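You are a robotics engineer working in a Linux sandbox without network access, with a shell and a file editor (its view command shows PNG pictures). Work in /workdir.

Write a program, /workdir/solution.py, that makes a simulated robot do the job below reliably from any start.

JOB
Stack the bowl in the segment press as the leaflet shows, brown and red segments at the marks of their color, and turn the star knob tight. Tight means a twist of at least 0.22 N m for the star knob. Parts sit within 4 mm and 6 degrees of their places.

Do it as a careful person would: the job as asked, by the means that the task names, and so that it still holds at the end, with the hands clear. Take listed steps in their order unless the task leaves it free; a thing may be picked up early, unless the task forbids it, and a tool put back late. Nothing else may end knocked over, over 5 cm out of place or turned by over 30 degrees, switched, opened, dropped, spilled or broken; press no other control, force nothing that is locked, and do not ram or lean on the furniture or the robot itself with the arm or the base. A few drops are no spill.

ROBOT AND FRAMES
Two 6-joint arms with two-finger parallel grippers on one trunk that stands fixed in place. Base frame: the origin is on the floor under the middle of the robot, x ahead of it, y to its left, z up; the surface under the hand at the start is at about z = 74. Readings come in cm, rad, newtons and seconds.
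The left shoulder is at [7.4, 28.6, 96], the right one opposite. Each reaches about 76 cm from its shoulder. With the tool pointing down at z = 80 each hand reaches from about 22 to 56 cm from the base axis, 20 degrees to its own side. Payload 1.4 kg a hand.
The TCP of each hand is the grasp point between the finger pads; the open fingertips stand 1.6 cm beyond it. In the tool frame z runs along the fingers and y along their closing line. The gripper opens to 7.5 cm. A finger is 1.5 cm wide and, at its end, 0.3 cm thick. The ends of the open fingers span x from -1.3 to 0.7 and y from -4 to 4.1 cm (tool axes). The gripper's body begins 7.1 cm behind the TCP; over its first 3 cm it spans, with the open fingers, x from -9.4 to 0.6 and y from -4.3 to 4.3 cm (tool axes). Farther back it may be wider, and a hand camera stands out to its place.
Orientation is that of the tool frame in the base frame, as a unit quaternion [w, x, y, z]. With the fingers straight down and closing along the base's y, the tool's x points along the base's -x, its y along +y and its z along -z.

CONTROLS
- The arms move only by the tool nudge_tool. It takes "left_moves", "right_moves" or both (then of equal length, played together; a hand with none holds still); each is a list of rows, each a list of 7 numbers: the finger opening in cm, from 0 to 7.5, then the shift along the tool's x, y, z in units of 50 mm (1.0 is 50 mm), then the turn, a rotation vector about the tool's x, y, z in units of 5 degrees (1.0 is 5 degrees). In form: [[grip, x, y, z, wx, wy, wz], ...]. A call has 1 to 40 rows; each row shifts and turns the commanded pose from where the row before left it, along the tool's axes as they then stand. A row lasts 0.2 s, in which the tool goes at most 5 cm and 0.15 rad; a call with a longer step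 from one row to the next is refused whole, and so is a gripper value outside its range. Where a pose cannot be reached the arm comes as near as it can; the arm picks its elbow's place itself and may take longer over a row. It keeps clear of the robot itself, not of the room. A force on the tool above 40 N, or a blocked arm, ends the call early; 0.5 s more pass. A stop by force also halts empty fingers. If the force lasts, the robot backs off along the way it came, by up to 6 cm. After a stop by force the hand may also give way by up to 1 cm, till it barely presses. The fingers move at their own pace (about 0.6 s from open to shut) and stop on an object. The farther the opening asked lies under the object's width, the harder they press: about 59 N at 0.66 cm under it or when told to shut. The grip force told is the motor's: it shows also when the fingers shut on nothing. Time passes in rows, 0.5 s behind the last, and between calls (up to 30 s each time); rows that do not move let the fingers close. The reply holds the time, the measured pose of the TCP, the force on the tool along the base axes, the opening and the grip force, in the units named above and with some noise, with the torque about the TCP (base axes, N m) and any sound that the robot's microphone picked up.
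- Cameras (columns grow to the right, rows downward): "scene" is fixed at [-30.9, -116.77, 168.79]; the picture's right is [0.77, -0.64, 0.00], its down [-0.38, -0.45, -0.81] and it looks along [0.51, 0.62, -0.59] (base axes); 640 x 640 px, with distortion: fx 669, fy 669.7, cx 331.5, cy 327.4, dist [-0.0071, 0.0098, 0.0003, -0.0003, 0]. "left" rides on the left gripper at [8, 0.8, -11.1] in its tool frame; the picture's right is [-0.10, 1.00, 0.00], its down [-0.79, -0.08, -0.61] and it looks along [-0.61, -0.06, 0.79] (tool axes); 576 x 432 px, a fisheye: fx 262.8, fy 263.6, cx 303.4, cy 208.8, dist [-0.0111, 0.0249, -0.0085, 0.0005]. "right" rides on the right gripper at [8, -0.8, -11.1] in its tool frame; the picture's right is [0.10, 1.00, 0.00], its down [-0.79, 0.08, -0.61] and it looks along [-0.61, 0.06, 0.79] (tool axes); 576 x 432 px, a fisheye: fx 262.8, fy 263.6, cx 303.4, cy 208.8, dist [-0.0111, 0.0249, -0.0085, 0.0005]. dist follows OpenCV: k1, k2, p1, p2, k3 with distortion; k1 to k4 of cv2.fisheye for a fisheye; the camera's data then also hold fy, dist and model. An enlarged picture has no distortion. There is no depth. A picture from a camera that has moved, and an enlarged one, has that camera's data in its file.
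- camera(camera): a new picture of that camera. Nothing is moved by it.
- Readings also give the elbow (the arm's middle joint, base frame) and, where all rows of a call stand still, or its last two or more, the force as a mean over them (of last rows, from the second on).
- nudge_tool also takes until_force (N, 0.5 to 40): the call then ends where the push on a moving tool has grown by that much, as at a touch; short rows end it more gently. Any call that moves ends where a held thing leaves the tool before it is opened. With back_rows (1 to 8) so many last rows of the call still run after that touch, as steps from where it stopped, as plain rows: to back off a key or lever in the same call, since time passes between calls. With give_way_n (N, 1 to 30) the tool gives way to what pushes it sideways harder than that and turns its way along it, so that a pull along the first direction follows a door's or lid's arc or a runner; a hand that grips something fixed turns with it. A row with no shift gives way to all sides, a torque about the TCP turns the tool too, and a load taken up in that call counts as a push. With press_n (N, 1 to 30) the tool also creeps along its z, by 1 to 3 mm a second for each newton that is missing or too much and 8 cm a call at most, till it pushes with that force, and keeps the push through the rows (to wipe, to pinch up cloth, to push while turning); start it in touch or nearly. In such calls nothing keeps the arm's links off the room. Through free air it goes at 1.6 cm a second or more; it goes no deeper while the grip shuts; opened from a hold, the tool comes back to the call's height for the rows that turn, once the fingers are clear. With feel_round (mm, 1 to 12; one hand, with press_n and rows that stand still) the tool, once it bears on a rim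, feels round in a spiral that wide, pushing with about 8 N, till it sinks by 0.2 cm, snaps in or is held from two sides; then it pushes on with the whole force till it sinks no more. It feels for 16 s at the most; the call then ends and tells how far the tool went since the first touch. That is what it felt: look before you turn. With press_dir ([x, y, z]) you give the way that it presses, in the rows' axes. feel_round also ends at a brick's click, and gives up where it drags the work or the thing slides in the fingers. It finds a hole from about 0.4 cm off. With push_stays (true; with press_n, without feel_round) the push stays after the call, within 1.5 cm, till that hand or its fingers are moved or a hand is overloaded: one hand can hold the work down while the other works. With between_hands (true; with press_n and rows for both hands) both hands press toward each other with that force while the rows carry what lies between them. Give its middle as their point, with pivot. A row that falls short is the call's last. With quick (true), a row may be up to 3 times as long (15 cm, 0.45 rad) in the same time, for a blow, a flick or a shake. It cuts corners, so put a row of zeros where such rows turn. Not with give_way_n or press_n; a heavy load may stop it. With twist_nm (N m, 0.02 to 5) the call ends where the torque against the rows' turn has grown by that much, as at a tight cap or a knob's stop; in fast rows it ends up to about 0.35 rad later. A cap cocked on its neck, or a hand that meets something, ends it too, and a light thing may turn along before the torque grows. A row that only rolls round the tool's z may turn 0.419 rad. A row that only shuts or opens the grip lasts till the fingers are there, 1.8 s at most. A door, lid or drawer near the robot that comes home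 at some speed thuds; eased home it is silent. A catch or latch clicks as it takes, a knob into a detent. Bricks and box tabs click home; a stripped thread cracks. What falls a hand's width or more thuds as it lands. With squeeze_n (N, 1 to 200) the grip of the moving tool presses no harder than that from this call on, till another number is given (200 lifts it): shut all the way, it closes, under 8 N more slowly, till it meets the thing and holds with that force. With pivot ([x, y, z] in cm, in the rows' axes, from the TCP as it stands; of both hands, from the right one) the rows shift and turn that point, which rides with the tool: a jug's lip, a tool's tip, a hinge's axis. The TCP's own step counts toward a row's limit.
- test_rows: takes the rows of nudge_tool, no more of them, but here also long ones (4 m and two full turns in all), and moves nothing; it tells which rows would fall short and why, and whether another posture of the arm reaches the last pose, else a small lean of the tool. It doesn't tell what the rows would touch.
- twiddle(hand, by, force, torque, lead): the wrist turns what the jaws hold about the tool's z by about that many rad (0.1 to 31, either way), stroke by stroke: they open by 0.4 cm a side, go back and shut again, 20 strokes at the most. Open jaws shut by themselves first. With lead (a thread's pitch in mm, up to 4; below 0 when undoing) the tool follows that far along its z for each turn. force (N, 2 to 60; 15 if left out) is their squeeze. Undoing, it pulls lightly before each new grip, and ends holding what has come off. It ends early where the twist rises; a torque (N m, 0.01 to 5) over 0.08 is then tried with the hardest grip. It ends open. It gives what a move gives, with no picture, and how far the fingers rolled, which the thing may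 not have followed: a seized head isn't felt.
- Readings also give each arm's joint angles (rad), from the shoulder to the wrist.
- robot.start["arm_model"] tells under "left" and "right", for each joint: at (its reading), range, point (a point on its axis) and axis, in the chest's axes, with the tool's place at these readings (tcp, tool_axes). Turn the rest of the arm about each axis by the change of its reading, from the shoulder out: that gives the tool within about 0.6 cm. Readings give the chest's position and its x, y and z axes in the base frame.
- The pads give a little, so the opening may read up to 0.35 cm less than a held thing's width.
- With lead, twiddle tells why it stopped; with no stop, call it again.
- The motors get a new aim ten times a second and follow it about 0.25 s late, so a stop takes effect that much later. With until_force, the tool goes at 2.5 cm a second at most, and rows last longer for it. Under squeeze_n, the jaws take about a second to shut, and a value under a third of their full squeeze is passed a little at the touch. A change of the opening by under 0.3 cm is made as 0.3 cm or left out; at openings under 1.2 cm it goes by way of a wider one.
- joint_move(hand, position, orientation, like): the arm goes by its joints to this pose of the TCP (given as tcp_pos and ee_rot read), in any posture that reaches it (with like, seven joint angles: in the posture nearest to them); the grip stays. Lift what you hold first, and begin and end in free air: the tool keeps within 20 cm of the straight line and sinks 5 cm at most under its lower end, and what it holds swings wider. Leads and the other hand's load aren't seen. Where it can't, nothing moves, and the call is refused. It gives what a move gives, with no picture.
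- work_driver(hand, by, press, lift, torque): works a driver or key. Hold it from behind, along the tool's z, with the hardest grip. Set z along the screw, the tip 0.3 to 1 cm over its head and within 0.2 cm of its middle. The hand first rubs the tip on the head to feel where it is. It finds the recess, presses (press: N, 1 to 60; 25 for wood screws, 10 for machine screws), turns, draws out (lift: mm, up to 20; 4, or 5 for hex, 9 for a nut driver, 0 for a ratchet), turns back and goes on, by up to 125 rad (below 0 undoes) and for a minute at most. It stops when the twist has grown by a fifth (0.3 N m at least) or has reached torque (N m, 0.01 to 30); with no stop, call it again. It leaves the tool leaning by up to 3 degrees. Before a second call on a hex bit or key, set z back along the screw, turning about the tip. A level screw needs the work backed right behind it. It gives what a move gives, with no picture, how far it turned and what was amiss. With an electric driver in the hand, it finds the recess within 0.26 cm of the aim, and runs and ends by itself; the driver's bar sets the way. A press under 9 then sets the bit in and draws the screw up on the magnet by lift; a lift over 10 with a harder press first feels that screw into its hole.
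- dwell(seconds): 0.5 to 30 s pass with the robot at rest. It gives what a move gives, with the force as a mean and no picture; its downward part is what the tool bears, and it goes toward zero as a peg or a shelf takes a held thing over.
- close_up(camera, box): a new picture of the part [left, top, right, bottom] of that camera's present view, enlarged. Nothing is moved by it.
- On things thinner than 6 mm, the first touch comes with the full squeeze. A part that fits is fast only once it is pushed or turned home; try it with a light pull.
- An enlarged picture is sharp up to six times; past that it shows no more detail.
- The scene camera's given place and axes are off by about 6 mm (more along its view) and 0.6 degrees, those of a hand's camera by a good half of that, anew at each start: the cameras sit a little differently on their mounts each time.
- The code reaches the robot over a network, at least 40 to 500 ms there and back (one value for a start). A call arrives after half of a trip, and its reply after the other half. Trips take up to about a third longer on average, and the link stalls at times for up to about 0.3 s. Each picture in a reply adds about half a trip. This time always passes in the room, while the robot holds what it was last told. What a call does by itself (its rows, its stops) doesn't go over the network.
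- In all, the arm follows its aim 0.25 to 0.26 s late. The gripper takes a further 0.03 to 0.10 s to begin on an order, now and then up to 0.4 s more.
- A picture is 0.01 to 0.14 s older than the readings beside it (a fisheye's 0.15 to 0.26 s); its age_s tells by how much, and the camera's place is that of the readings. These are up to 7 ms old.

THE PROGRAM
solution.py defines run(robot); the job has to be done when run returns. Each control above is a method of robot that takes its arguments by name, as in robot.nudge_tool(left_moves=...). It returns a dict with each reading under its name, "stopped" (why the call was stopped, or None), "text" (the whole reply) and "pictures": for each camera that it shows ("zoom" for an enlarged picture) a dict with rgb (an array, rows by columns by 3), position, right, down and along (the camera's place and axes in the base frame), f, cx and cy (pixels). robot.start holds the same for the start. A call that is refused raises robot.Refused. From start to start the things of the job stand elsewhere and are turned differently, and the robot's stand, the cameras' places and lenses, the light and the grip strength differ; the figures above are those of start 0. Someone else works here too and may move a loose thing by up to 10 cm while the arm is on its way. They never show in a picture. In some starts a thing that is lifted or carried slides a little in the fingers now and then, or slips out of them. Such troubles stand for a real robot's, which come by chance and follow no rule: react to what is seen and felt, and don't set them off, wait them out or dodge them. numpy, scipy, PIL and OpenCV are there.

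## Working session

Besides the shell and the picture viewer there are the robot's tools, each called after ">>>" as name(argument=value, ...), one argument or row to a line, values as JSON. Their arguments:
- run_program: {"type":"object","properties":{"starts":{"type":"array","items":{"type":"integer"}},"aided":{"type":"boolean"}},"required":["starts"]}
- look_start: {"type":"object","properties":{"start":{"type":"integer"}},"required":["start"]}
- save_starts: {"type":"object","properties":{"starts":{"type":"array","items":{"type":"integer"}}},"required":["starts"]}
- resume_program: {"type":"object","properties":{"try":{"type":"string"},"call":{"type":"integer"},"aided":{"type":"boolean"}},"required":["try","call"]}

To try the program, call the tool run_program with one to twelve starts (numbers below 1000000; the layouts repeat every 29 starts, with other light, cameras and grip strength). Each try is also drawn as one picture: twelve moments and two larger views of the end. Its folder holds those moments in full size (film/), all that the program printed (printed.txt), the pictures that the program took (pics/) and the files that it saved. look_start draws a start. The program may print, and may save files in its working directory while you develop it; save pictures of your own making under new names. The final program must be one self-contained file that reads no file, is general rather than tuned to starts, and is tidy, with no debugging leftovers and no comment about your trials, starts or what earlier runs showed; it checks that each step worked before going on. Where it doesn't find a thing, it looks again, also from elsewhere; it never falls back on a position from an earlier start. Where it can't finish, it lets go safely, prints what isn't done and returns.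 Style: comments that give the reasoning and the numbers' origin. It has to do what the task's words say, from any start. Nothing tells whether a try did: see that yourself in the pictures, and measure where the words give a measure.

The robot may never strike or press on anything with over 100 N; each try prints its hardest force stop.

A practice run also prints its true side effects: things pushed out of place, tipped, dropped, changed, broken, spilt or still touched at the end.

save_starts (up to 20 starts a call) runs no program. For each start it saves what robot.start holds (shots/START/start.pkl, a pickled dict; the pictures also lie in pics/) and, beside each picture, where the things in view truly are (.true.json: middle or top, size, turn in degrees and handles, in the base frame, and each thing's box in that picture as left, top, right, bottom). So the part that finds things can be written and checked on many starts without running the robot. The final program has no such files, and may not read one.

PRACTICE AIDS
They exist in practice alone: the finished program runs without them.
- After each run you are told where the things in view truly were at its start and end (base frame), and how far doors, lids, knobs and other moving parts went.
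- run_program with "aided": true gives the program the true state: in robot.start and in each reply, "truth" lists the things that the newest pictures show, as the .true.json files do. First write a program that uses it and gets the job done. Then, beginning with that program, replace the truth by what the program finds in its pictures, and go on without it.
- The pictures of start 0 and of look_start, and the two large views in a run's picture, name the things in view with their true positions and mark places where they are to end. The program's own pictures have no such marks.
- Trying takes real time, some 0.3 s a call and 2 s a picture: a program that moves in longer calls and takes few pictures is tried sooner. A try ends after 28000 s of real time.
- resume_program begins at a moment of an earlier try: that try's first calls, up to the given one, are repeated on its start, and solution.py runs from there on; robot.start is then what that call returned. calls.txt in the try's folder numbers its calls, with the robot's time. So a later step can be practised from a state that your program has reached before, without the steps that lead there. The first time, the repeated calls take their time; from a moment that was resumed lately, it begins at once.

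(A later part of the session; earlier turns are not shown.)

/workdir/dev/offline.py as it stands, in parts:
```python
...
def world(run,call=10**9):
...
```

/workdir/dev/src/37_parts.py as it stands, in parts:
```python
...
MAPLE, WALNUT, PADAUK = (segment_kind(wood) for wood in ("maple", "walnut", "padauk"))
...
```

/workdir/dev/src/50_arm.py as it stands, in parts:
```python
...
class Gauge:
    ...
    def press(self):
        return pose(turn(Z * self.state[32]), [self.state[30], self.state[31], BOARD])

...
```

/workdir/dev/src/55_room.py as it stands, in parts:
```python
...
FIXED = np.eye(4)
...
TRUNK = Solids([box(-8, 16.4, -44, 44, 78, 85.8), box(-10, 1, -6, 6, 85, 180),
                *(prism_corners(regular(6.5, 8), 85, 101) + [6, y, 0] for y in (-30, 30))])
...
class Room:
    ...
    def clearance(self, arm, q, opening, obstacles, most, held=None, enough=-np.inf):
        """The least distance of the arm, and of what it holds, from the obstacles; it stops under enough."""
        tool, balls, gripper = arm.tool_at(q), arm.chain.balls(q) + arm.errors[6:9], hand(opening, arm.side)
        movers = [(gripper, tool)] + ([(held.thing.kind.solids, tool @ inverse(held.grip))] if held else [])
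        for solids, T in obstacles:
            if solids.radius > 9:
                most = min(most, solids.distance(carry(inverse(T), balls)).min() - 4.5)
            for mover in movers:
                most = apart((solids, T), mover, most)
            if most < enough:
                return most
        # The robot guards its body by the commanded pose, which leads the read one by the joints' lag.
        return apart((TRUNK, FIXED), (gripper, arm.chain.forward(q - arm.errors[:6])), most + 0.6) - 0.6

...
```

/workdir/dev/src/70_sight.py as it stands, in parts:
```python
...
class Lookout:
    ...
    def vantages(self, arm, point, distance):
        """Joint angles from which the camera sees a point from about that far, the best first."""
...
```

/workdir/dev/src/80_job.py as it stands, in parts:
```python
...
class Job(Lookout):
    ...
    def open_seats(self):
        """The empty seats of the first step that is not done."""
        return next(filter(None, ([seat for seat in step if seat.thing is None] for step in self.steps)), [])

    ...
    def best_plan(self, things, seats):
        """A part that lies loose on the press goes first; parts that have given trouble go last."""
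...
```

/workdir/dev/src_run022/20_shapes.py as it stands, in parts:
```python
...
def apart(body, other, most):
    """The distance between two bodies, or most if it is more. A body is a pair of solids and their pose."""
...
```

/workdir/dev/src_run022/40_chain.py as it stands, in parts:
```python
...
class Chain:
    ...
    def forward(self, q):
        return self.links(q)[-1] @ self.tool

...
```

>>> run_program(
  starts=[61,64,75,84,79,82,66,68,76,63,83,72],
  aided=true,
)

```text
start 61: the program ran to its end; ended at 56 s after 31 calls; force stops 0; side effects: none; picture: runs/024_start61/film.png
truly, at the start (base frame, cm): segment press middle [28.7, -20.0, 83.3], turned -90.0 degrees; maple segment middle [20.7, -3.1, 76.6], turned -65.0 degrees; walnut segment middle [20.0, 13.4, 76.6], turned 50.0 degrees; maple segment middle [20.1, 2.6, 76.6], turned -121.0 degrees; padauk segment middle [23.1, 27.9, 75.1], turned 2.0 degrees; maple segment middle [27.7, -5.0, 76.6], turned -89.0 degrees; walnut segment middle [27.7, 8.6, 76.6], turned -93.0 degrees; maple segment middle [27.7, 1.8, 76.6], turned -86.0 degrees; padauk segment middle [27.7, 15.4, 76.6], turned -90.0 degrees; maple segment middle [34.4, -2.5, 76.6], turned 161.0 degrees; walnut segment middle [33.9, 8.6, 76.6], turned -87.0 degrees; maple segment middle [34.9, 3.5, 76.6], turned 0.0 degrees; padauk segment middle [32.4, 21.5, 76.6], turned -154.0 degrees; centering spider middle [51.6, 4.7, 79.0], turned 138.0 degrees; large walnut ring middle [27.3, -40.0, 76.4], turned -90.0 degrees; middle maple ring middle [35.1, -60.9, 76.4], turned -165.0 degrees
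truly, at the end (base frame, cm): segment press middle [28.7, -20.0, 83.3], turned -90.0 degrees; maple segment middle [20.7, -3.1, 76.6], turned -65.0 degrees; walnut segment middle [20.0, 13.4, 76.6], turned 50.0 degrees; maple segment middle [20.1, 2.6, 76.6], turned -121.0 degrees; padauk segment middle [23.1, 27.9, 75.1], turned 2.0 degrees; maple segment middle [27.7, -5.0, 76.6], turned -89.0 degrees; walnut segment middle [27.7, 8.6, 76.6], turned -93.0 degrees; maple segment middle [27.7, 1.8, 76.6], turned -86.0 degrees; padauk segment middle [27.7, 15.4, 76.6], turned -90.0 degrees; maple segment middle [34.4, -2.5, 76.6], turned 161.0 degrees; walnut segment middle [33.9, 8.6, 76.6], turned -87.0 degrees; maple segment middle [34.9, 3.5, 76.6], turned 0.0 degrees; padauk segment middle [32.4, 21.5, 76.6], turned -154.0 degrees; centering spider middle [51.6, 4.7, 79.0], turned 138.0 degrees; large walnut ring middle [27.3, -40.0, 76.4], turned -90.0 degrees; middle maple ring middle [35.1, -60.9, 76.4], turned -165.0 degrees
Stopped: the press was not found
Not done: 3 x padauk segment not in the press
Not done: 3 x walnut segment not in the press
Not done: 6 x maple segment not in the press
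Not done: 1 x spider not in the press
Not done: 1 x walnut ring not in the press
Not done: 1 x maple ring not in the press
Not done: 1 x padauk ring not in the press
Not done: 1 x base disc not in the press
Not done: 1 x washer not in the press
Not done: 1 x star knob not in the press
Not done: the star knob is not tight

start 64: the program ran to its end; ended at 49 s after 31 calls; force stops 0; side effects: none; picture: runs/024_start64/film.png
truly, at the start (base frame, cm): segment press middle [38.7, -20.0, 83.3], turned -90.0 degrees; maple segment middle [25.4, -4.9, 75.2], turned 127.0 degrees; walnut segment middle [31.5, 8.6, 76.6], turned -88.0 degrees; maple segment middle [30.8, 2.7, 76.6], turned 58.0 degrees; padauk segment middle [28.6, 15.1, 76.6], turned 130.0 degrees; maple segment middle [36.4, -6.0, 76.6], turned 168.0 degrees; walnut segment middle [36.2, 9.9, 76.6], turned -141.0 degrees; maple segment middle [37.7, 1.8, 76.6], turned -86.0 degrees; padauk segment middle [37.9, 21.8, 76.6], turned -88.0 degrees; maple segment middle [45.5, -3.7, 76.6], turned 144.0 degrees; walnut segment middle [43.9, 8.6, 76.6], turned -87.0 degrees; maple segment middle [43.9, 1.8, 76.6], turned -91.0 degrees; padauk segment middle [43.9, 15.4, 76.6], turned -95.0 degrees; centering spider middle [52.7, 11.9, 79.0], turned -25.0 degrees; large walnut ring middle [37.3, -40.0, 76.4], turned -90.0 degrees; middle maple ring middle [49.8, -64.1, 76.2], turned -115.0 degrees
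truly, at the end (base frame, cm): segment press middle [38.7, -20.0, 83.3], turned -90.0 degrees; maple segment middle [25.4, -4.9, 75.2], turned 127.0 degrees; walnut segment middle [31.5, 8.6, 76.6], turned -88.0 degrees; maple segment middle [30.8, 2.7, 76.6], turned 58.0 degrees; padauk segment middle [28.6, 15.1, 76.6], turned 130.0 degrees; maple segment middle [36.4, -6.0, 76.6], turned 168.0 degrees; walnut segment middle [36.2, 9.9, 76.6], turned -141.0 degrees; maple segment middle [37.7, 1.8, 76.6], turned -86.0 degrees; padauk segment middle [37.9, 21.8, 76.6], turned -88.0 degrees; maple segment middle [45.5, -3.7, 76.6], turned 144.0 degrees; walnut segment middle [43.9, 8.6, 76.6], turned -87.0 degrees; maple segment middle [43.9, 1.8, 76.6], turned -91.0 degrees; centering spider middle [52.7, 11.9, 79.0], turned -25.0 degrees; large walnut ring middle [37.3, -40.0, 76.4], turned -90.0 degrees; middle maple ring middle [49.8, -64.1, 76.2], turned -115.0 degrees; small padauk ring middle [68.8, -56.5, 76.4], turned -13.0 degrees
Stopped: the press was not found
Not done: 3 x padauk segment not in the press
Not done: 3 x walnut segment not in the press
Not done: 6 x maple segment not in the press
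Not done: 1 x spider not in the press
Not done: 1 x walnut ring not in the press
Not done: 1 x maple ring not in the press
Not done: 1 x padauk ring not in the press
Not done: 1 x base disc not in the press
Not done: 1 x washer not in the press
Not done: 1 x star knob not in the press
Not done: the star knob is not tight

start 75: the program ran to its end; ended at 50 s after 31 calls; force stops 0; side effects: none; picture: runs/024_start75/film.png
truly, at the start (base frame, cm): segment press middle [38.7, -20.0, 83.3], turned -90.0 degrees; maple segment middle [25.4, -6.3, 75.2], turned 93.0 degrees; walnut segment middle [31.5, 8.6, 76.6], turned -88.0 degrees; maple segment middle [31.5, 1.8, 76.6], turned -92.0 degrees; padauk segment middle [31.5, 15.4, 76.6], turned -85.0 degrees; maple segment middle [39.4, -6.0, 76.6], turned 103.0 degrees; walnut segment middle [38.9, 9.3, 76.6], turned -156.0 degrees; maple segment middle [37.7, 1.8, 76.6], turned -86.0 degrees; padauk segment middle [39.2, 25.6, 75.2], turned -13.0 degrees; maple segment middle [43.9, -5.0, 76.6], turned -94.0 degrees; walnut segment middle [43.9, 8.6, 76.6], turned -87.0 degrees; maple segment middle [43.9, 1.8, 76.6], turned -91.0 degrees; padauk segment middle [41.4, 18.2, 76.6], turned 131.0 degrees; centering spider middle [53.3, 13.8, 79.0], turned 14.0 degrees; large walnut ring middle [37.3, -40.0, 76.4], turned -90.0 degrees; middle maple ring middle [45.0, -55.5, 76.4], turned -90.0 degrees
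truly, at the end (base frame, cm): segment press middle [38.7, -20.0, 83.3], turned -90.0 degrees; maple segment middle [25.4, -6.3, 75.2], turned 93.0 degrees; walnut segment middle [31.5, 8.6, 76.6], turned -88.0 degrees; maple segment middle [31.5, 1.8, 76.6], turned -92.0 degrees; padauk segment middle [31.5, 15.4, 76.6], turned -85.0 degrees; maple segment middle [39.4, -6.0, 76.6], turned 103.0 degrees; walnut segment middle [38.9, 9.3, 76.6], turned -156.0 degrees; maple segment middle [37.7, 1.8, 76.6], turned -86.0 degrees; padauk segment middle [39.2, 25.6, 75.2], turned -13.0 degrees; maple segment middle [43.9, -5.0, 76.6], turned -94.0 degrees; walnut segment middle [43.9, 8.6, 76.6], turned -87.0 degrees; maple segment middle [43.9, 1.8, 76.6], turned -91.0 degrees; padauk segment middle [41.4, 18.2, 76.6], turned 131.0 degrees; centering spider middle [53.3, 13.8, 79.0], turned 14.0 degrees; large walnut ring middle [37.3, -40.0, 76.4], turned -90.0 degrees; middle maple ring middle [45.0, -55.5, 76.4], turned -90.0 degrees
Stopped: the press was not found
Not done: 3 x padauk segment not in the press
Not done: 3 x walnut segment not in the press
Not done: 6 x maple segment not in the press
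Not done: 1 x spider not in the press
Not done: 1 x walnut ring not in the press
Not done: 1 x maple ring not in the press
Not done: 1 x padauk ring not in the press
Not done: 1 x base disc not in the press
Not done: 1 x washer not in the press
Not done: 1 x star knob not in the press
Not done: the star knob is not tight

start 84: the program ran to its end; ended at 54 s after 31 calls; force stops 0; side effects: none; picture: runs/024_start84/film.png
truly, at the start (base frame, cm): segment press middle [33.7, -25.0, 83.3], turned -90.0 degrees; maple segment middle [20.2, -14.1, 75.2], turned -29.0 degrees; walnut segment middle [24.2, 2.9, 76.6], turned 146.0 degrees; maple segment middle [26.5, -3.2, 76.6], turned -92.0 degrees; padauk segment middle [23.6, 11.2, 76.6], turned 56.0 degrees; maple segment middle [29.0, -9.9, 76.6], turned -75.0 degrees; walnut segment middle [30.6, 3.9, 76.6], turned 136.0 degrees; maple segment middle [32.7, -3.2, 76.6], turned -86.0 degrees; padauk segment middle [31.4, 21.1, 75.5], turned 152.0 degrees; maple segment middle [40.8, -10.9, 76.6], turned -2.0 degrees; walnut segment middle [40.5, 4.4, 76.6], turned 145.0 degrees; maple segment middle [38.9, -3.2, 76.6], turned -91.0 degrees; padauk segment middle [38.9, 10.4, 76.6], turned -95.0 degrees; centering spider middle [50.0, -2.1, 79.0], turned -28.0 degrees; large walnut ring middle [32.3, -45.0, 76.4], turned -90.0 degrees; middle maple ring middle [40.0, -60.5, 76.4], turned -90.0 degrees
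truly, at the end (base frame, cm): segment press middle [33.7, -25.0, 83.3], turned -90.0 degrees; maple segment middle [20.2, -14.1, 75.2], turned -29.0 degrees; walnut segment middle [24.2, 2.9, 76.6], turned 146.0 degrees; maple segment middle [26.5, -3.2, 76.6], turned -92.0 degrees; padauk segment middle [23.6, 11.2, 76.6], turned 56.0 degrees; maple segment middle [29.0, -9.9, 76.6], turned -75.0 degrees; walnut segment middle [30.6, 3.9, 76.6], turned 136.0 degrees; maple segment middle [32.7, -3.2, 76.6], turned -86.0 degrees; padauk segment middle [31.4, 21.1, 75.5], turned 152.0 degrees; maple segment middle [40.8, -10.9, 76.6], turned -2.0 degrees; walnut segment middle [40.5, 4.4, 76.6], turned 145.0 degrees; maple segment middle [38.9, -3.2, 76.6], turned -91.0 degrees; padauk segment middle [38.9, 10.4, 76.6], turned -95.0 degrees; centering spider middle [50.0, -2.1, 79.0], turned -28.0 degrees; large walnut ring middle [32.3, -45.0, 76.4], turned -90.0 degrees; middle maple ring middle [40.0, -60.5, 76.4], turned -90.0 degrees
Stopped: the press was not found
Not done: 3 x padauk segment not in the press
Not done: 3 x walnut segment not in the press
Not done: 6 x maple segment not in the press
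Not done: 1 x spider not in the press
Not done: 1 x walnut ring not in the press
Not done: 1 x maple ring not in the press
Not done: 1 x padauk ring not in the press
Not done: 1 x base disc not in the press
Not done: 1 x washer not in the press
Not done: 1 x star knob not in the press
Not done: the star knob is not tight

start 79: the program ran to its end; ended at 49 s after 31 calls; force stops 0; side effects: none; picture: runs/024_start79/film.png
truly, at the start (base frame, cm): segment press middle [36.0, -20.0, 83.3], turned -90.0 degrees; maple segment middle [31.5, -5.0, 76.6], turned -95.0 degrees; walnut segment middle [31.5, 8.6, 76.6], turned -88.0 degrees; maple segment middle [32.9, 3.0, 76.6], turned -137.0 degrees; padauk segment middle [25.8, 17.3, 75.2], turned 43.0 degrees; maple segment middle [37.5, -6.9, 76.6], turned -41.0 degrees; walnut segment middle [39.0, 10.3, 76.6], turned -147.0 degrees; maple segment middle [39.1, 3.6, 76.6], turned -87.0 degrees; padauk segment middle [35.1, 20.0, 76.6], turned -110.0 degrees; maple segment middle [43.9, -5.0, 76.6], turned -94.0 degrees; walnut segment middle [43.9, 8.6, 76.6], turned -87.0 degrees; maple segment middle [43.9, 1.8, 76.6], turned -91.0 degrees; padauk segment middle [45.4, 20.2, 76.6], turned 133.0 degrees; centering spider middle [59.1, -11.1, 79.0], turned -161.0 degrees; large walnut ring middle [37.3, -40.0, 76.4], turned -90.0 degrees; middle maple ring middle [44.5, -62.1, 76.4], turned 3.0 degrees
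truly, at the end (base frame, cm): segment press middle [36.0, -20.0, 83.3], turned -90.0 degrees; maple segment middle [31.5, -5.0, 76.6], turned -95.0 degrees; walnut segment middle [31.5, 8.6, 76.6], turned -88.0 degrees; maple segment middle [32.9, 3.0, 76.6], turned -137.0 degrees; padauk segment middle [25.8, 17.3, 75.2], turned 43.0 degrees; maple segment middle [37.5, -6.9, 76.6], turned -41.0 degrees; walnut segment middle [39.0, 10.3, 76.6], turned -147.0 degrees; maple segment middle [39.1, 3.6, 76.6], turned -87.0 degrees; padauk segment middle [35.1, 20.0, 76.6], turned -110.0 degrees; maple segment middle [43.9, -5.0, 76.6], turned -94.0 degrees; walnut segment middle [43.9, 8.6, 76.6], turned -87.0 degrees; maple segment middle [43.9, 1.8, 76.6], turned -91.0 degrees; padauk segment middle [45.4, 20.2, 76.6], turned 133.0 degrees; centering spider middle [59.1, -11.1, 79.0], turned -161.0 degrees; large walnut ring middle [37.3, -40.0, 76.4], turned -90.0 degrees; middle maple ring middle [44.5, -62.1, 76.4], turned 3.0 degrees
Stopped: the press was not found
Not done: 3 x padauk segment not in the press
Not done: 3 x walnut segment not in the press
Not done: 6 x maple segment not in the press
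Not done: 1 x spider not in the press
Not done: 1 x walnut ring not in the press
Not done: 1 x maple ring not in the press
Not done: 1 x padauk ring not in the press
Not done: 1 x base disc not in the press
Not done: 1 x washer not in the press
Not done: 1 x star knob not in the press
Not done: the star knob is not tight

start 82: the program ran to its end; ended at 54 s after 31 calls; force stops 0; side effects: none; picture: runs/024_start82/film.png
truly, at the start (base frame, cm): segment press middle [43.7, -20.0, 83.3], turned -90.0 degrees; maple segment middle [36.5, -5.0, 76.6], turned -95.0 degrees; walnut segment middle [31.1, 10.8, 75.2], turned -106.0 degrees; maple segment middle [36.5, 1.8, 76.6], turned -92.0 degrees; padauk segment middle [31.5, 14.9, 75.2], turned -95.0 degrees; maple segment middle [43.0, -3.2, 76.6], turned 161.0 degrees; walnut segment middle [42.7, 8.6, 76.6], turned -93.0 degrees; maple segment middle [42.7, 1.8, 76.6], turned -86.0 degrees; padauk segment middle [40.2, 21.3, 76.6], turned -136.0 degrees; maple segment middle [48.9, -5.0, 76.6], turned -94.0 degrees; walnut segment middle [47.4, 12.4, 76.6], turned 67.0 degrees; maple segment middle [48.9, 1.8, 76.6], turned -91.0 degrees; padauk segment middle [48.5, 21.4, 76.6], turned 69.0 degrees; centering spider middle [66.3, 5.7, 79.0], turned 171.0 degrees; large walnut ring middle [42.3, -40.0, 76.4], turned -90.0 degrees; middle maple ring middle [49.5, -63.7, 76.3], turned 119.0 degrees
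truly, at the end (base frame, cm): segment press middle [43.7, -20.0, 83.3], turned -90.0 degrees; maple segment middle [36.5, -5.0, 76.6], turned -95.0 degrees; walnut segment middle [31.1, 10.8, 75.2], turned -106.0 degrees; maple segment middle [36.5, 1.8, 76.6], turned -92.0 degrees; padauk segment middle [31.5, 14.9, 75.2], turned -95.0 degrees; maple segment middle [43.0, -3.2, 76.6], turned 161.0 degrees; walnut segment middle [42.7, 8.6, 76.6], turned -93.0 degrees; maple segment middle [42.7, 1.8, 76.6], turned -86.0 degrees; padauk segment middle [40.2, 21.3, 76.6], turned -136.0 degrees; maple segment middle [48.9, -5.0, 76.6], turned -94.0 degrees; walnut segment middle [47.4, 12.4, 76.6], turned 67.0 degrees; maple segment middle [48.9, 1.8, 76.6], turned -91.0 degrees; padauk segment middle [48.5, 21.4, 76.6], turned 69.0 degrees; centering spider middle [66.3, 5.7, 79.0], turned 171.0 degrees; large walnut ring middle [42.3, -40.0, 76.4], turned -90.0 degrees; middle maple ring middle [49.5, -63.7, 76.3], turned 119.0 degrees
Stopped: the press was not found
Not done: 3 x padauk segment not in the press
Not done: 3 x walnut segment not in the press
Not done: 6 x maple segment not in the press
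Not done: 1 x spider not in the press
Not done: 1 x walnut ring not in the press
Not done: 1 x maple ring not in the press
Not done: 1 x padauk ring not in the press
Not done: 1 x base disc not in the press
Not done: 1 x washer not in the press
Not done: 1 x star knob not in the press
Not done: the star knob is not tight

start 66: the program ran to its end; ended at 56 s after 31 calls; force stops 0; side effects: none; picture: runs/024_start66/film.png
truly, at the start (base frame, cm): segment press middle [46.9, -19.9, 83.3], turned -90.0 degrees; maple segment middle [42.1, -6.9, 76.6], turned -93.0 degrees; walnut segment middle [39.9, 8.7, 76.6], turned -88.0 degrees; maple segment middle [39.9, 1.9, 76.6], turned -92.0 degrees; padauk segment middle [38.9, 26.1, 75.2], turned 7.0 degrees; maple segment middle [46.0, -4.9, 76.6], turned -89.0 degrees; walnut segment middle [45.0, 10.6, 76.6], turned 176.0 degrees; maple segment middle [46.1, 1.9, 76.6], turned -86.0 degrees; padauk segment middle [46.9, 16.8, 76.6], turned -61.0 degrees; maple segment middle [52.2, -5.0, 76.6], turned -94.0 degrees; walnut segment middle [52.3, 8.6, 76.6], turned -87.0 degrees; maple segment middle [52.3, 1.8, 76.6], turned -91.0 degrees; padauk segment middle [52.8, 18.0, 76.6], turned 105.0 degrees; centering spider middle [71.6, -20.1, 79.0], turned 179.0 degrees; large walnut ring middle [45.4, -39.9, 76.4], turned -90.0 degrees; middle maple ring middle [53.8, -61.7, 76.4], turned -101.0 degrees
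truly, at the end (base frame, cm): segment press middle [46.9, -19.9, 83.3], turned -90.0 degrees; maple segment middle [42.1, -6.9, 76.6], turned -93.0 degrees; walnut segment middle [39.9, 8.7, 76.6], turned -88.0 degrees; maple segment middle [39.9, 1.9, 76.6], turned -92.0 degrees; padauk segment middle [38.9, 26.1, 75.2], turned 7.0 degrees; maple segment middle [46.0, -4.9, 76.6], turned -89.0 degrees; walnut segment middle [45.0, 10.6, 76.6], turned 176.0 degrees; maple segment middle [46.1, 1.9, 76.6], turned -86.0 degrees; padauk segment middle [46.9, 16.8, 76.6], turned -61.0 degrees; maple segment middle [52.2, -5.0, 76.6], turned -94.0 degrees; walnut segment middle [52.3, 8.6, 76.6], turned -87.0 degrees; maple segment middle [52.3, 1.8, 76.6], turned -91.0 degrees; padauk segment middle [52.8, 18.0, 76.6], turned 105.0 degrees; centering spider middle [71.6, -20.1, 79.0], turned 179.0 degrees; large walnut ring middle [45.4, -39.9, 76.4], turned -90.0 degrees; middle maple ring middle [53.8, -61.7, 76.4], turned -101.0 degrees
Stopped: the press was not found
Not done: 3 x padauk segment not in the press
Not done: 3 x walnut segment not in the press
Not done: 6 x maple segment not in the press
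Not done: 1 x spider not in the press
Not done: 1 x walnut ring not in the press
Not done: 1 x maple ring not in the press
Not done: 1 x padauk ring not in the press
Not done: 1 x base disc not in the press
Not done: 1 x washer not in the press
Not done: 1 x star knob not in the press
Not done: the star knob is not tight

start 68: the program ran to its end; ended at 55 s after 31 calls; force stops 0; side effects: none; picture: runs/024_start68/film.png
truly, at the start (base frame, cm): segment press middle [38.7, -20.0, 83.3], turned -90.0 degrees; maple segment middle [31.5, -5.0, 76.6], turned -95.0 degrees; walnut segment middle [31.5, 8.6, 76.6], turned -88.0 degrees; maple segment middle [26.1, 0.9, 75.2], turned 86.0 degrees; padauk segment middle [37.0, 25.2, 75.5], turned 162.0 degrees; maple segment middle [37.7, -5.0, 76.6], turned -89.0 degrees; walnut segment middle [37.7, 8.6, 76.6], turned -93.0 degrees; maple segment middle [37.7, 1.8, 76.6], turned -86.0 degrees; padauk segment middle [37.3, 16.8, 76.6], turned 72.0 degrees; maple segment middle [43.9, -5.0, 76.6], turned -94.0 degrees; walnut segment middle [43.4, 6.9, 76.6], turned 30.0 degrees; maple segment middle [43.9, 1.8, 76.6], turned -91.0 degrees; padauk segment middle [50.2, 25.6, 75.2], turned -8.0 degrees; centering spider middle [59.3, 0.9, 79.0], turned 91.0 degrees; large walnut ring middle [37.3, -40.0, 76.4], turned -90.0 degrees; middle maple ring middle [45.0, -55.5, 76.4], turned -90.0 degrees
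truly, at the end (base frame, cm): segment press middle [38.7, -20.0, 83.3], turned -90.0 degrees; maple segment middle [31.5, -5.0, 76.6], turned -95.0 degrees; walnut segment middle [31.5, 8.6, 76.6], turned -88.0 degrees; maple segment middle [26.1, 0.9, 75.2], turned 86.0 degrees; padauk segment middle [37.0, 25.2, 75.5], turned 162.0 degrees; maple segment middle [37.7, -5.0, 76.6], turned -89.0 degrees; walnut segment middle [37.7, 8.6, 76.6], turned -93.0 degrees; maple segment middle [37.7, 1.8, 76.6], turned -86.0 degrees; padauk segment middle [37.3, 16.8, 76.6], turned 72.0 degrees; maple segment middle [43.9, -5.0, 76.6], turned -94.0 degrees; walnut segment middle [43.4, 6.9, 76.6], turned 30.0 degrees; maple segment middle [43.9, 1.8, 76.6], turned -91.0 degrees; padauk segment middle [50.2, 25.6, 75.2], turned -8.0 degrees; centering spider middle [59.3, 0.9, 79.0], turned 91.0 degrees; large walnut ring middle [37.3, -40.0, 76.4], turned -90.0 degrees; middle maple ring middle [45.0, -55.5, 76.4], turned -90.0 degrees
Stopped: the press was not found
Not done: 3 x padauk segment not in the press
Not done: 3 x walnut segment not in the press
Not done: 6 x maple segment not in the press
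Not done: 1 x spider not in the press
Not done: 1 x walnut ring not in the press
Not done: 1 x maple ring not in the press
Not done: 1 x padauk ring not in the press
Not done: 1 x base disc not in the press
Not done: 1 x washer not in the press
Not done: 1 x star knob not in the press
Not done: the star knob is not tight

start 76: the program ran to its end; ended at 52 s after 31 calls; force stops 0; side effects: none; picture: runs/024_start76/film.png
truly, at the start (base frame, cm): segment press middle [43.7, -20.0, 83.3], turned -90.0 degrees; maple segment middle [36.5, -5.0, 76.6], turned -95.0 degrees; walnut segment middle [37.3, 7.6, 76.6], turned 84.0 degrees; maple segment middle [30.7, 5.1, 75.2], turned 75.0 degrees; padauk segment middle [38.8, 22.6, 76.6], turned -91.0 degrees; maple segment middle [42.7, -5.0, 76.6], turned -89.0 degrees; walnut segment middle [42.7, 8.6, 76.6], turned -93.0 degrees; maple segment middle [42.7, 1.8, 76.6], turned -86.0 degrees; padauk segment middle [45.1, 19.8, 76.6], turned -140.0 degrees; maple segment middle [48.9, -5.0, 76.6], turned -94.0 degrees; walnut segment middle [47.9, 7.4, 76.6], turned -75.0 degrees; maple segment middle [48.7, 0.4, 76.6], turned 127.0 degrees; padauk segment middle [50.9, 26.0, 75.5], turned 173.0 degrees; centering spider middle [60.1, 14.6, 79.0], turned -176.0 degrees; large walnut ring middle [42.3, -40.0, 76.4], turned -90.0 degrees; middle maple ring middle [48.0, -64.2, 76.2], turned 1.0 degrees
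truly, at the end (base frame, cm): segment press middle [43.7, -20.0, 83.3], turned -90.0 degrees; maple segment middle [36.5, -5.0, 76.6], turned -95.0 degrees; walnut segment middle [37.3, 7.6, 76.6], turned 84.0 degrees; maple segment middle [30.7, 5.1, 75.2], turned 75.0 degrees; padauk segment middle [38.8, 22.6, 76.6], turned -91.0 degrees; maple segment middle [42.7, -5.0, 76.6], turned -89.0 degrees; walnut segment middle [42.7, 8.6, 76.6], turned -93.0 degrees; maple segment middle [42.7, 1.8, 76.6], turned -86.0 degrees; padauk segment middle [45.1, 19.8, 76.6], turned -140.0 degrees; maple segment middle [48.9, -5.0, 76.6], turned -94.0 degrees; walnut segment middle [47.9, 7.4, 76.6], turned -75.0 degrees; maple segment middle [48.7, 0.4, 76.6], turned 127.0 degrees; padauk segment middle [50.9, 26.0, 75.5], turned 173.0 degrees; centering spider middle [60.1, 14.6, 79.0], turned -176.0 degrees; large walnut ring middle [42.3, -40.0, 76.4], turned -90.0 degrees; middle maple ring middle [48.0, -64.2, 76.2], turned 1.0 degrees
Stopped: the press was not found
Not done: 3 x padauk segment not in the press
Not done: 3 x walnut segment not in the press
Not done: 6 x maple segment not in the press
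Not done: 1 x spider not in the press
Not done: 1 x walnut ring not in the press
Not done: 1 x maple ring not in the press
Not done: 1 x padauk ring not in the press
Not done: 1 x base disc not in the press
Not done: 1 x washer not in the press
Not done: 1 x star knob not in the press
Not done: the star knob is not tight

start 63: the program ran to its end; ended at 54 s after 31 calls; force stops 0; side effects: none; picture: runs/024_start63/film.png
truly, at the start (base frame, cm): segment press middle [36.3, -21.6, 83.3], turned -92.0 degrees; maple segment middle [29.6, -6.4, 76.6], turned -97.0 degrees; walnut segment middle [28.7, 8.1, 76.6], turned 8.0 degrees; maple segment middle [29.8, 0.4, 76.6], turned -94.0 degrees; padauk segment middle [28.3, 16.0, 76.6], turned -160.0 degrees; maple segment middle [35.8, -6.6, 76.6], turned -91.0 degrees; walnut segment middle [36.2, 7.0, 76.6], turned -95.0 degrees; maple segment middle [34.8, -0.7, 76.6], turned -167.0 degrees; padauk segment middle [37.3, 16.0, 76.6], turned 54.0 degrees; maple segment middle [42.0, -6.8, 76.6], turned -96.0 degrees; walnut segment middle [42.4, 6.8, 76.6], turned -89.0 degrees; maple segment middle [40.4, 0.5, 76.6], turned -71.0 degrees; padauk segment middle [43.2, 24.2, 75.2], turned -164.0 degrees; centering spider middle [58.6, -3.5, 79.0], turned -91.0 degrees; large walnut ring middle [34.3, -41.6, 76.4], turned -92.0 degrees; middle maple ring middle [41.5, -57.3, 76.4], turned -92.0 degrees
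truly, at the end (base frame, cm): segment press middle [36.3, -21.6, 83.3], turned -92.0 degrees; maple segment middle [29.6, -6.4, 76.6], turned -97.0 degrees; walnut segment middle [28.7, 8.1, 76.6], turned 8.0 degrees; maple segment middle [29.8, 0.4, 76.6], turned -94.0 degrees; padauk segment middle [28.3, 16.0, 76.6], turned -160.0 degrees; maple segment middle [35.8, -6.6, 76.6], turned -91.0 degrees; walnut segment middle [36.2, 7.0, 76.6], turned -95.0 degrees; maple segment middle [34.8, -0.7, 76.6], turned -167.0 degrees; padauk segment middle [37.3, 16.0, 76.6], turned 54.0 degrees; maple segment middle [42.0, -6.8, 76.6], turned -96.0 degrees; walnut segment middle [42.4, 6.8, 76.6], turned -89.0 degrees; maple segment middle [40.4, 0.5, 76.6], turned -71.0 degrees; padauk segment middle [43.2, 24.2, 75.2], turned -164.0 degrees; centering spider middle [58.6, -3.5, 79.0], turned -91.0 degrees; large walnut ring middle [34.3, -41.6, 76.4], turned -92.0 degrees; middle maple ring middle [41.5, -57.3, 76.4], turned -92.0 degrees
Stopped: the press was not found
Not done: 3 x padauk segment not in the press
Not done: 3 x walnut segment not in the press
Not done: 6 x maple segment not in the press
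Not done: 1 x spider not in the press
Not done: 1 x walnut ring not in the press
Not done: 1 x maple ring not in the press
Not done: 1 x padauk ring not in the press
Not done: 1 x base disc not in the press
Not done: 1 x washer not in the press
Not done: 1 x star knob not in the press
Not done: the star knob is not tight

start 83: the program ran to its end; ended at 50 s after 31 calls; force stops 0; side effects: none; picture: runs/024_start83/film.png
truly, at the start (base frame, cm): segment press middle [30.2, -19.5, 83.3], turned 173.0 degrees; maple segment middle [25.6, -6.2, 76.6], turned -170.0 degrees; walnut segment middle [26.5, 8.6, 76.6], turned -88.0 degrees; maple segment middle [24.1, 1.4, 76.6], turned 140.0 degrees; padauk segment middle [20.5, 18.5, 75.5], turned -124.0 degrees; maple segment middle [32.7, -5.0, 76.6], turned -89.0 degrees; walnut segment middle [32.7, 8.6, 76.6], turned -93.0 degrees; maple segment middle [32.7, 1.8, 76.6], turned -86.0 degrees; padauk segment middle [35.8, 21.5, 76.6], turned 41.0 degrees; maple segment middle [39.9, -4.9, 76.6], turned -2.0 degrees; walnut segment middle [38.9, 8.6, 76.6], turned -87.0 degrees; maple segment middle [37.1, 2.0, 76.6], turned -100.0 degrees; padauk segment middle [40.5, 14.3, 76.6], turned 162.0 degrees; centering spider middle [53.8, 0.6, 79.0], turned 36.0 degrees; large walnut ring middle [32.3, -40.0, 76.4], turned -90.0 degrees; middle maple ring middle [40.0, -55.5, 76.4], turned -90.0 degrees
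truly, at the end (base frame, cm): segment press middle [30.2, -19.5, 83.3], turned 173.0 degrees; maple segment middle [25.6, -6.2, 76.6], turned -170.0 degrees; walnut segment middle [26.5, 8.6, 76.6], turned -88.0 degrees; maple segment middle [24.1, 1.4, 76.6], turned 140.0 degrees; padauk segment middle [20.5, 18.5, 75.5], turned -124.0 degrees; maple segment middle [32.7, -5.0, 76.6], turned -89.0 degrees; walnut segment middle [32.7, 8.6, 76.6], turned -93.0 degrees; maple segment middle [32.7, 1.8, 76.6], turned -86.0 degrees; padauk segment middle [35.8, 21.5, 76.6], turned 41.0 degrees; maple segment middle [39.9, -4.9, 76.6], turned -2.0 degrees; walnut segment middle [38.9, 8.6, 76.6], turned -87.0 degrees; maple segment middle [37.1, 2.0, 76.6], turned -100.0 degrees; padauk segment middle [40.5, 14.3, 76.6], turned 162.0 degrees; centering spider middle [53.8, 0.6, 79.0], turned 36.0 degrees; large walnut ring middle [32.3, -40.0, 76.4], turned -90.0 degrees; middle maple ring middle [40.0, -55.5, 76.4], turned -90.0 degrees
Stopped: the press was not found
Not done: 3 x padauk segment not in the press
Not done: 3 x walnut segment not in the press
Not done: 6 x maple segment not in the press
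Not done: 1 x spider not in the press
Not done: 1 x walnut ring not in the press
Not done: 1 x maple ring not in the press
Not done: 1 x padauk ring not in the press
Not done: 1 x base disc not in the press
Not done: 1 x washer not in the press
Not done: 1 x star knob not in the press
Not done: the star knob is not tight

start 72: the program ran to its end; ended at 54 s after 31 calls; force stops 0; side effects: none; picture: runs/024_start72/film.png
truly, at the start (base frame, cm): segment press middle [33.7, -25.0, 83.3], turned -90.0 degrees; maple segment middle [20.8, -11.1, 75.5], turned -63.0 degrees; walnut segment middle [26.5, 3.6, 76.6], turned -88.0 degrees; maple segment middle [26.5, -3.2, 76.6], turned -92.0 degrees; padauk segment middle [29.7, 15.8, 76.6], turned -9.0 degrees; maple segment middle [32.7, -10.0, 76.6], turned -89.0 degrees; walnut segment middle [32.7, 3.6, 76.6], turned -93.0 degrees; maple segment middle [32.7, -3.2, 76.6], turned -86.0 degrees; padauk segment middle [32.7, 10.4, 76.6], turned -90.0 degrees; maple segment middle [38.9, -10.0, 76.6], turned -94.0 degrees; walnut segment middle [37.4, 7.4, 76.6], turned -180.0 degrees; maple segment middle [37.9, -1.6, 76.6], turned -103.0 degrees; padauk segment middle [37.3, 13.4, 76.6], turned -140.0 degrees; centering spider middle [53.1, -2.7, 79.0], turned 136.0 degrees; large walnut ring middle [32.3, -45.0, 76.4], turned -90.0 degrees; middle maple ring middle [40.0, -60.5, 76.4], turned -90.0 degrees
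truly, at the end (base frame, cm): segment press middle [33.7, -25.0, 83.3], turned -90.0 degrees; maple segment middle [20.8, -11.1, 75.5], turned -63.0 degrees; walnut segment middle [26.5, 3.6, 76.6], turned -88.0 degrees; maple segment middle [26.5, -3.2, 76.6], turned -92.0 degrees; padauk segment middle [29.7, 15.8, 76.6], turned -9.0 degrees; maple segment middle [32.7, -10.0, 76.6], turned -89.0 degrees; walnut segment middle [32.7, 3.6, 76.6], turned -93.0 degrees; maple segment middle [32.7, -3.2, 76.6], turned -86.0 degrees; padauk segment middle [32.7, 10.4, 76.6], turned -90.0 degrees; maple segment middle [38.9, -10.0, 76.6], turned -94.0 degrees; walnut segment middle [37.4, 7.4, 76.6], turned -180.0 degrees; maple segment middle [37.9, -1.6, 76.6], turned -103.0 degrees; padauk segment middle [37.3, 13.4, 76.6], turned -140.0 degrees; centering spider middle [53.1, -2.7, 79.0], turned 136.0 degrees; large walnut ring middle [32.3, -45.0, 76.4], turned -90.0 degrees; middle maple ring middle [40.0, -60.5, 76.4], turned -90.0 degrees
Stopped: the press was not found
Not done: 3 x padauk segment not in the press
Not done: 3 x walnut segment not in the press
Not done: 6 x maple segment not in the press
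Not done: 1 x spider not in the press
Not done: 1 x walnut ring not in the press
Not done: 1 x maple ring not in the press
Not done: 1 x padauk ring not in the press
Not done: 1 x base disc not in the press
Not done: 1 x washer not in the press
Not done: 1 x star knob not in the press
Not done: the star knob is not tight
```

```bash
cd /workdir; cat runs/024_start61/trace.txt | cut -c1-260 | head -40; cat runs/024_start61/calls.txt | tr '\n' ';'
```

```text
   9.1 z0 mount left True [-3.8 -1.8  5.   0.2  3.1 -3.1]
  32.2 z7 mount right True [ 7.   3.5 -0.1 -2.   1.2 -3.7]
  55.6 z13 END cpu 4.0 wall 43.0
1 0.9 s joint_move;2 2.1 s nudge_tool;3 3.1 s joint_move;4 6.7 s nudge_tool;5 9.1 s nudge_tool;6 9.3 s close_up;7 13.0 s nudge_tool;8 13.3 s close_up;9 13.7 s close_up;10 16.7 s nudge_tool;11 16.9 s close_up;12 17.4 s close_up;13 20.3 s nudge_tool;14 20.6 s close_up;15 21.0 s close_up;16 22.4 s nudge_tool;17 27.8 s nudge_tool;18 32.2 s nudge_tool;19 32.5 s close_up;20 36.2 s nudge_tool;21 36.5 s close_up;22 36.9 s close_up;23 39.9 s nudge_tool;24 40.1 s close_up;25 40.5 s close_up;26 43.5 s nudge_tool;27 43.7 s close_up;28 44.1 s close_up;29 52.8 s nudge_tool;30 54.2 s nudge_tool;31 55.6 s nudge_tool;
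```

```bash
cd /workdir/dev; python3 -c "print((3.5+.6)-.6)"; python3 - <<'E'
p='src/55_room.py'; s=open(p).read()
s=s.replace('''        return apart((TRUNK, FIXED), (gripper, arm.chain.forward(q - arm.errors[:6])), most + 0.6) - 0.6''','''        return min(most, apart((TRUNK, FIXED), (gripper, arm.chain.forward(q - arm.errors[:6])), most + 1) - 0.6)''')
open(p,'w').write(s)
E
python3 build.py hook.py; cat offline.py | head -60
```

```text
3.4999999999999996
2633 lines
"""job,L=world('13_9',call): a Job with the state saved at (or before) that call; getview(run,n) for its pictures"""
from show import *
globals().update(G)
class Fake:
    Refused=Exception
    def __init__(s,start): s.start=start
def say(*a): pass
G['say']=say; G['MM']=[10,10,10,57,57,57]; G['notefit']=lambda *a,**k:None
def states(run): return sorted(int(os.path.basename(p)[6:-4]) for p in glob.glob(rundir(run)+'/state_*.pkl'))
def world(run,call=10**9):
    c=max(s for s in states(run) if s<=call); d=pickle.load(open(f'{rundir(run)}/state_{c}.pkl','rb'))
    job=Job(Fake(pickle.load(open(rundir(run)+'/start.pkl','rb')))); room=job.room; seats=[s for step in job.steps for s in step]
    for a,s in zip(job.arms,d['arms']): a.__dict__.update(s)
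    job.gauge.state[:]=d['gauge'][0]; job.gauge.covariance=d['gauge'][1]; room.press=d['press']
    room.ground=g=Ground.__new__(Ground); g.__dict__.update(d['ground']); g.field=Solids(g.field); g.solids=Solids(g.solids)
    for s in d['things']:
        t=Thing(KINDS[s['kind']],None); t.__dict__.update({k:v for k,v in s.items() if k not in('kind','at')}); room.things.append(t)
        for i in s['at']:
            if len(seats)>i and seats[i].kind is t.kind: seats[i].thing=t
    return job
def tilt_of(T): return round(float(np.degrees(np.arccos(min(1,abs(T[2,2]))))))
def closeup(v,kind,T,label,r=None):
    s=v.towards(T[:3,3],r or 1.6*kind.radius,100/(r or 1.6*kind.radius)); im=overlay(s,[(kind.shape,T,(0,255,0))],1,.7); cv2.putText(im,label,(3,14),0,.45,(255,255,0),1); return im
```

```bash
cd /workdir/dev; python3 - <<'E'
from offline import *
job=world('22_37',200)
for arm in job.arms: print(len(list(itertools.islice(job.vantages(arm,job.room.press[:3,3]+3*Z,33),5))))
p=job.best_plan([t for t in job.room.things if t.seat is None and t.kind in (PADAUK,WALNUT)],job.open_seats()); print(p.cost)
E
```

```text
5
5
25.067317962646484
```

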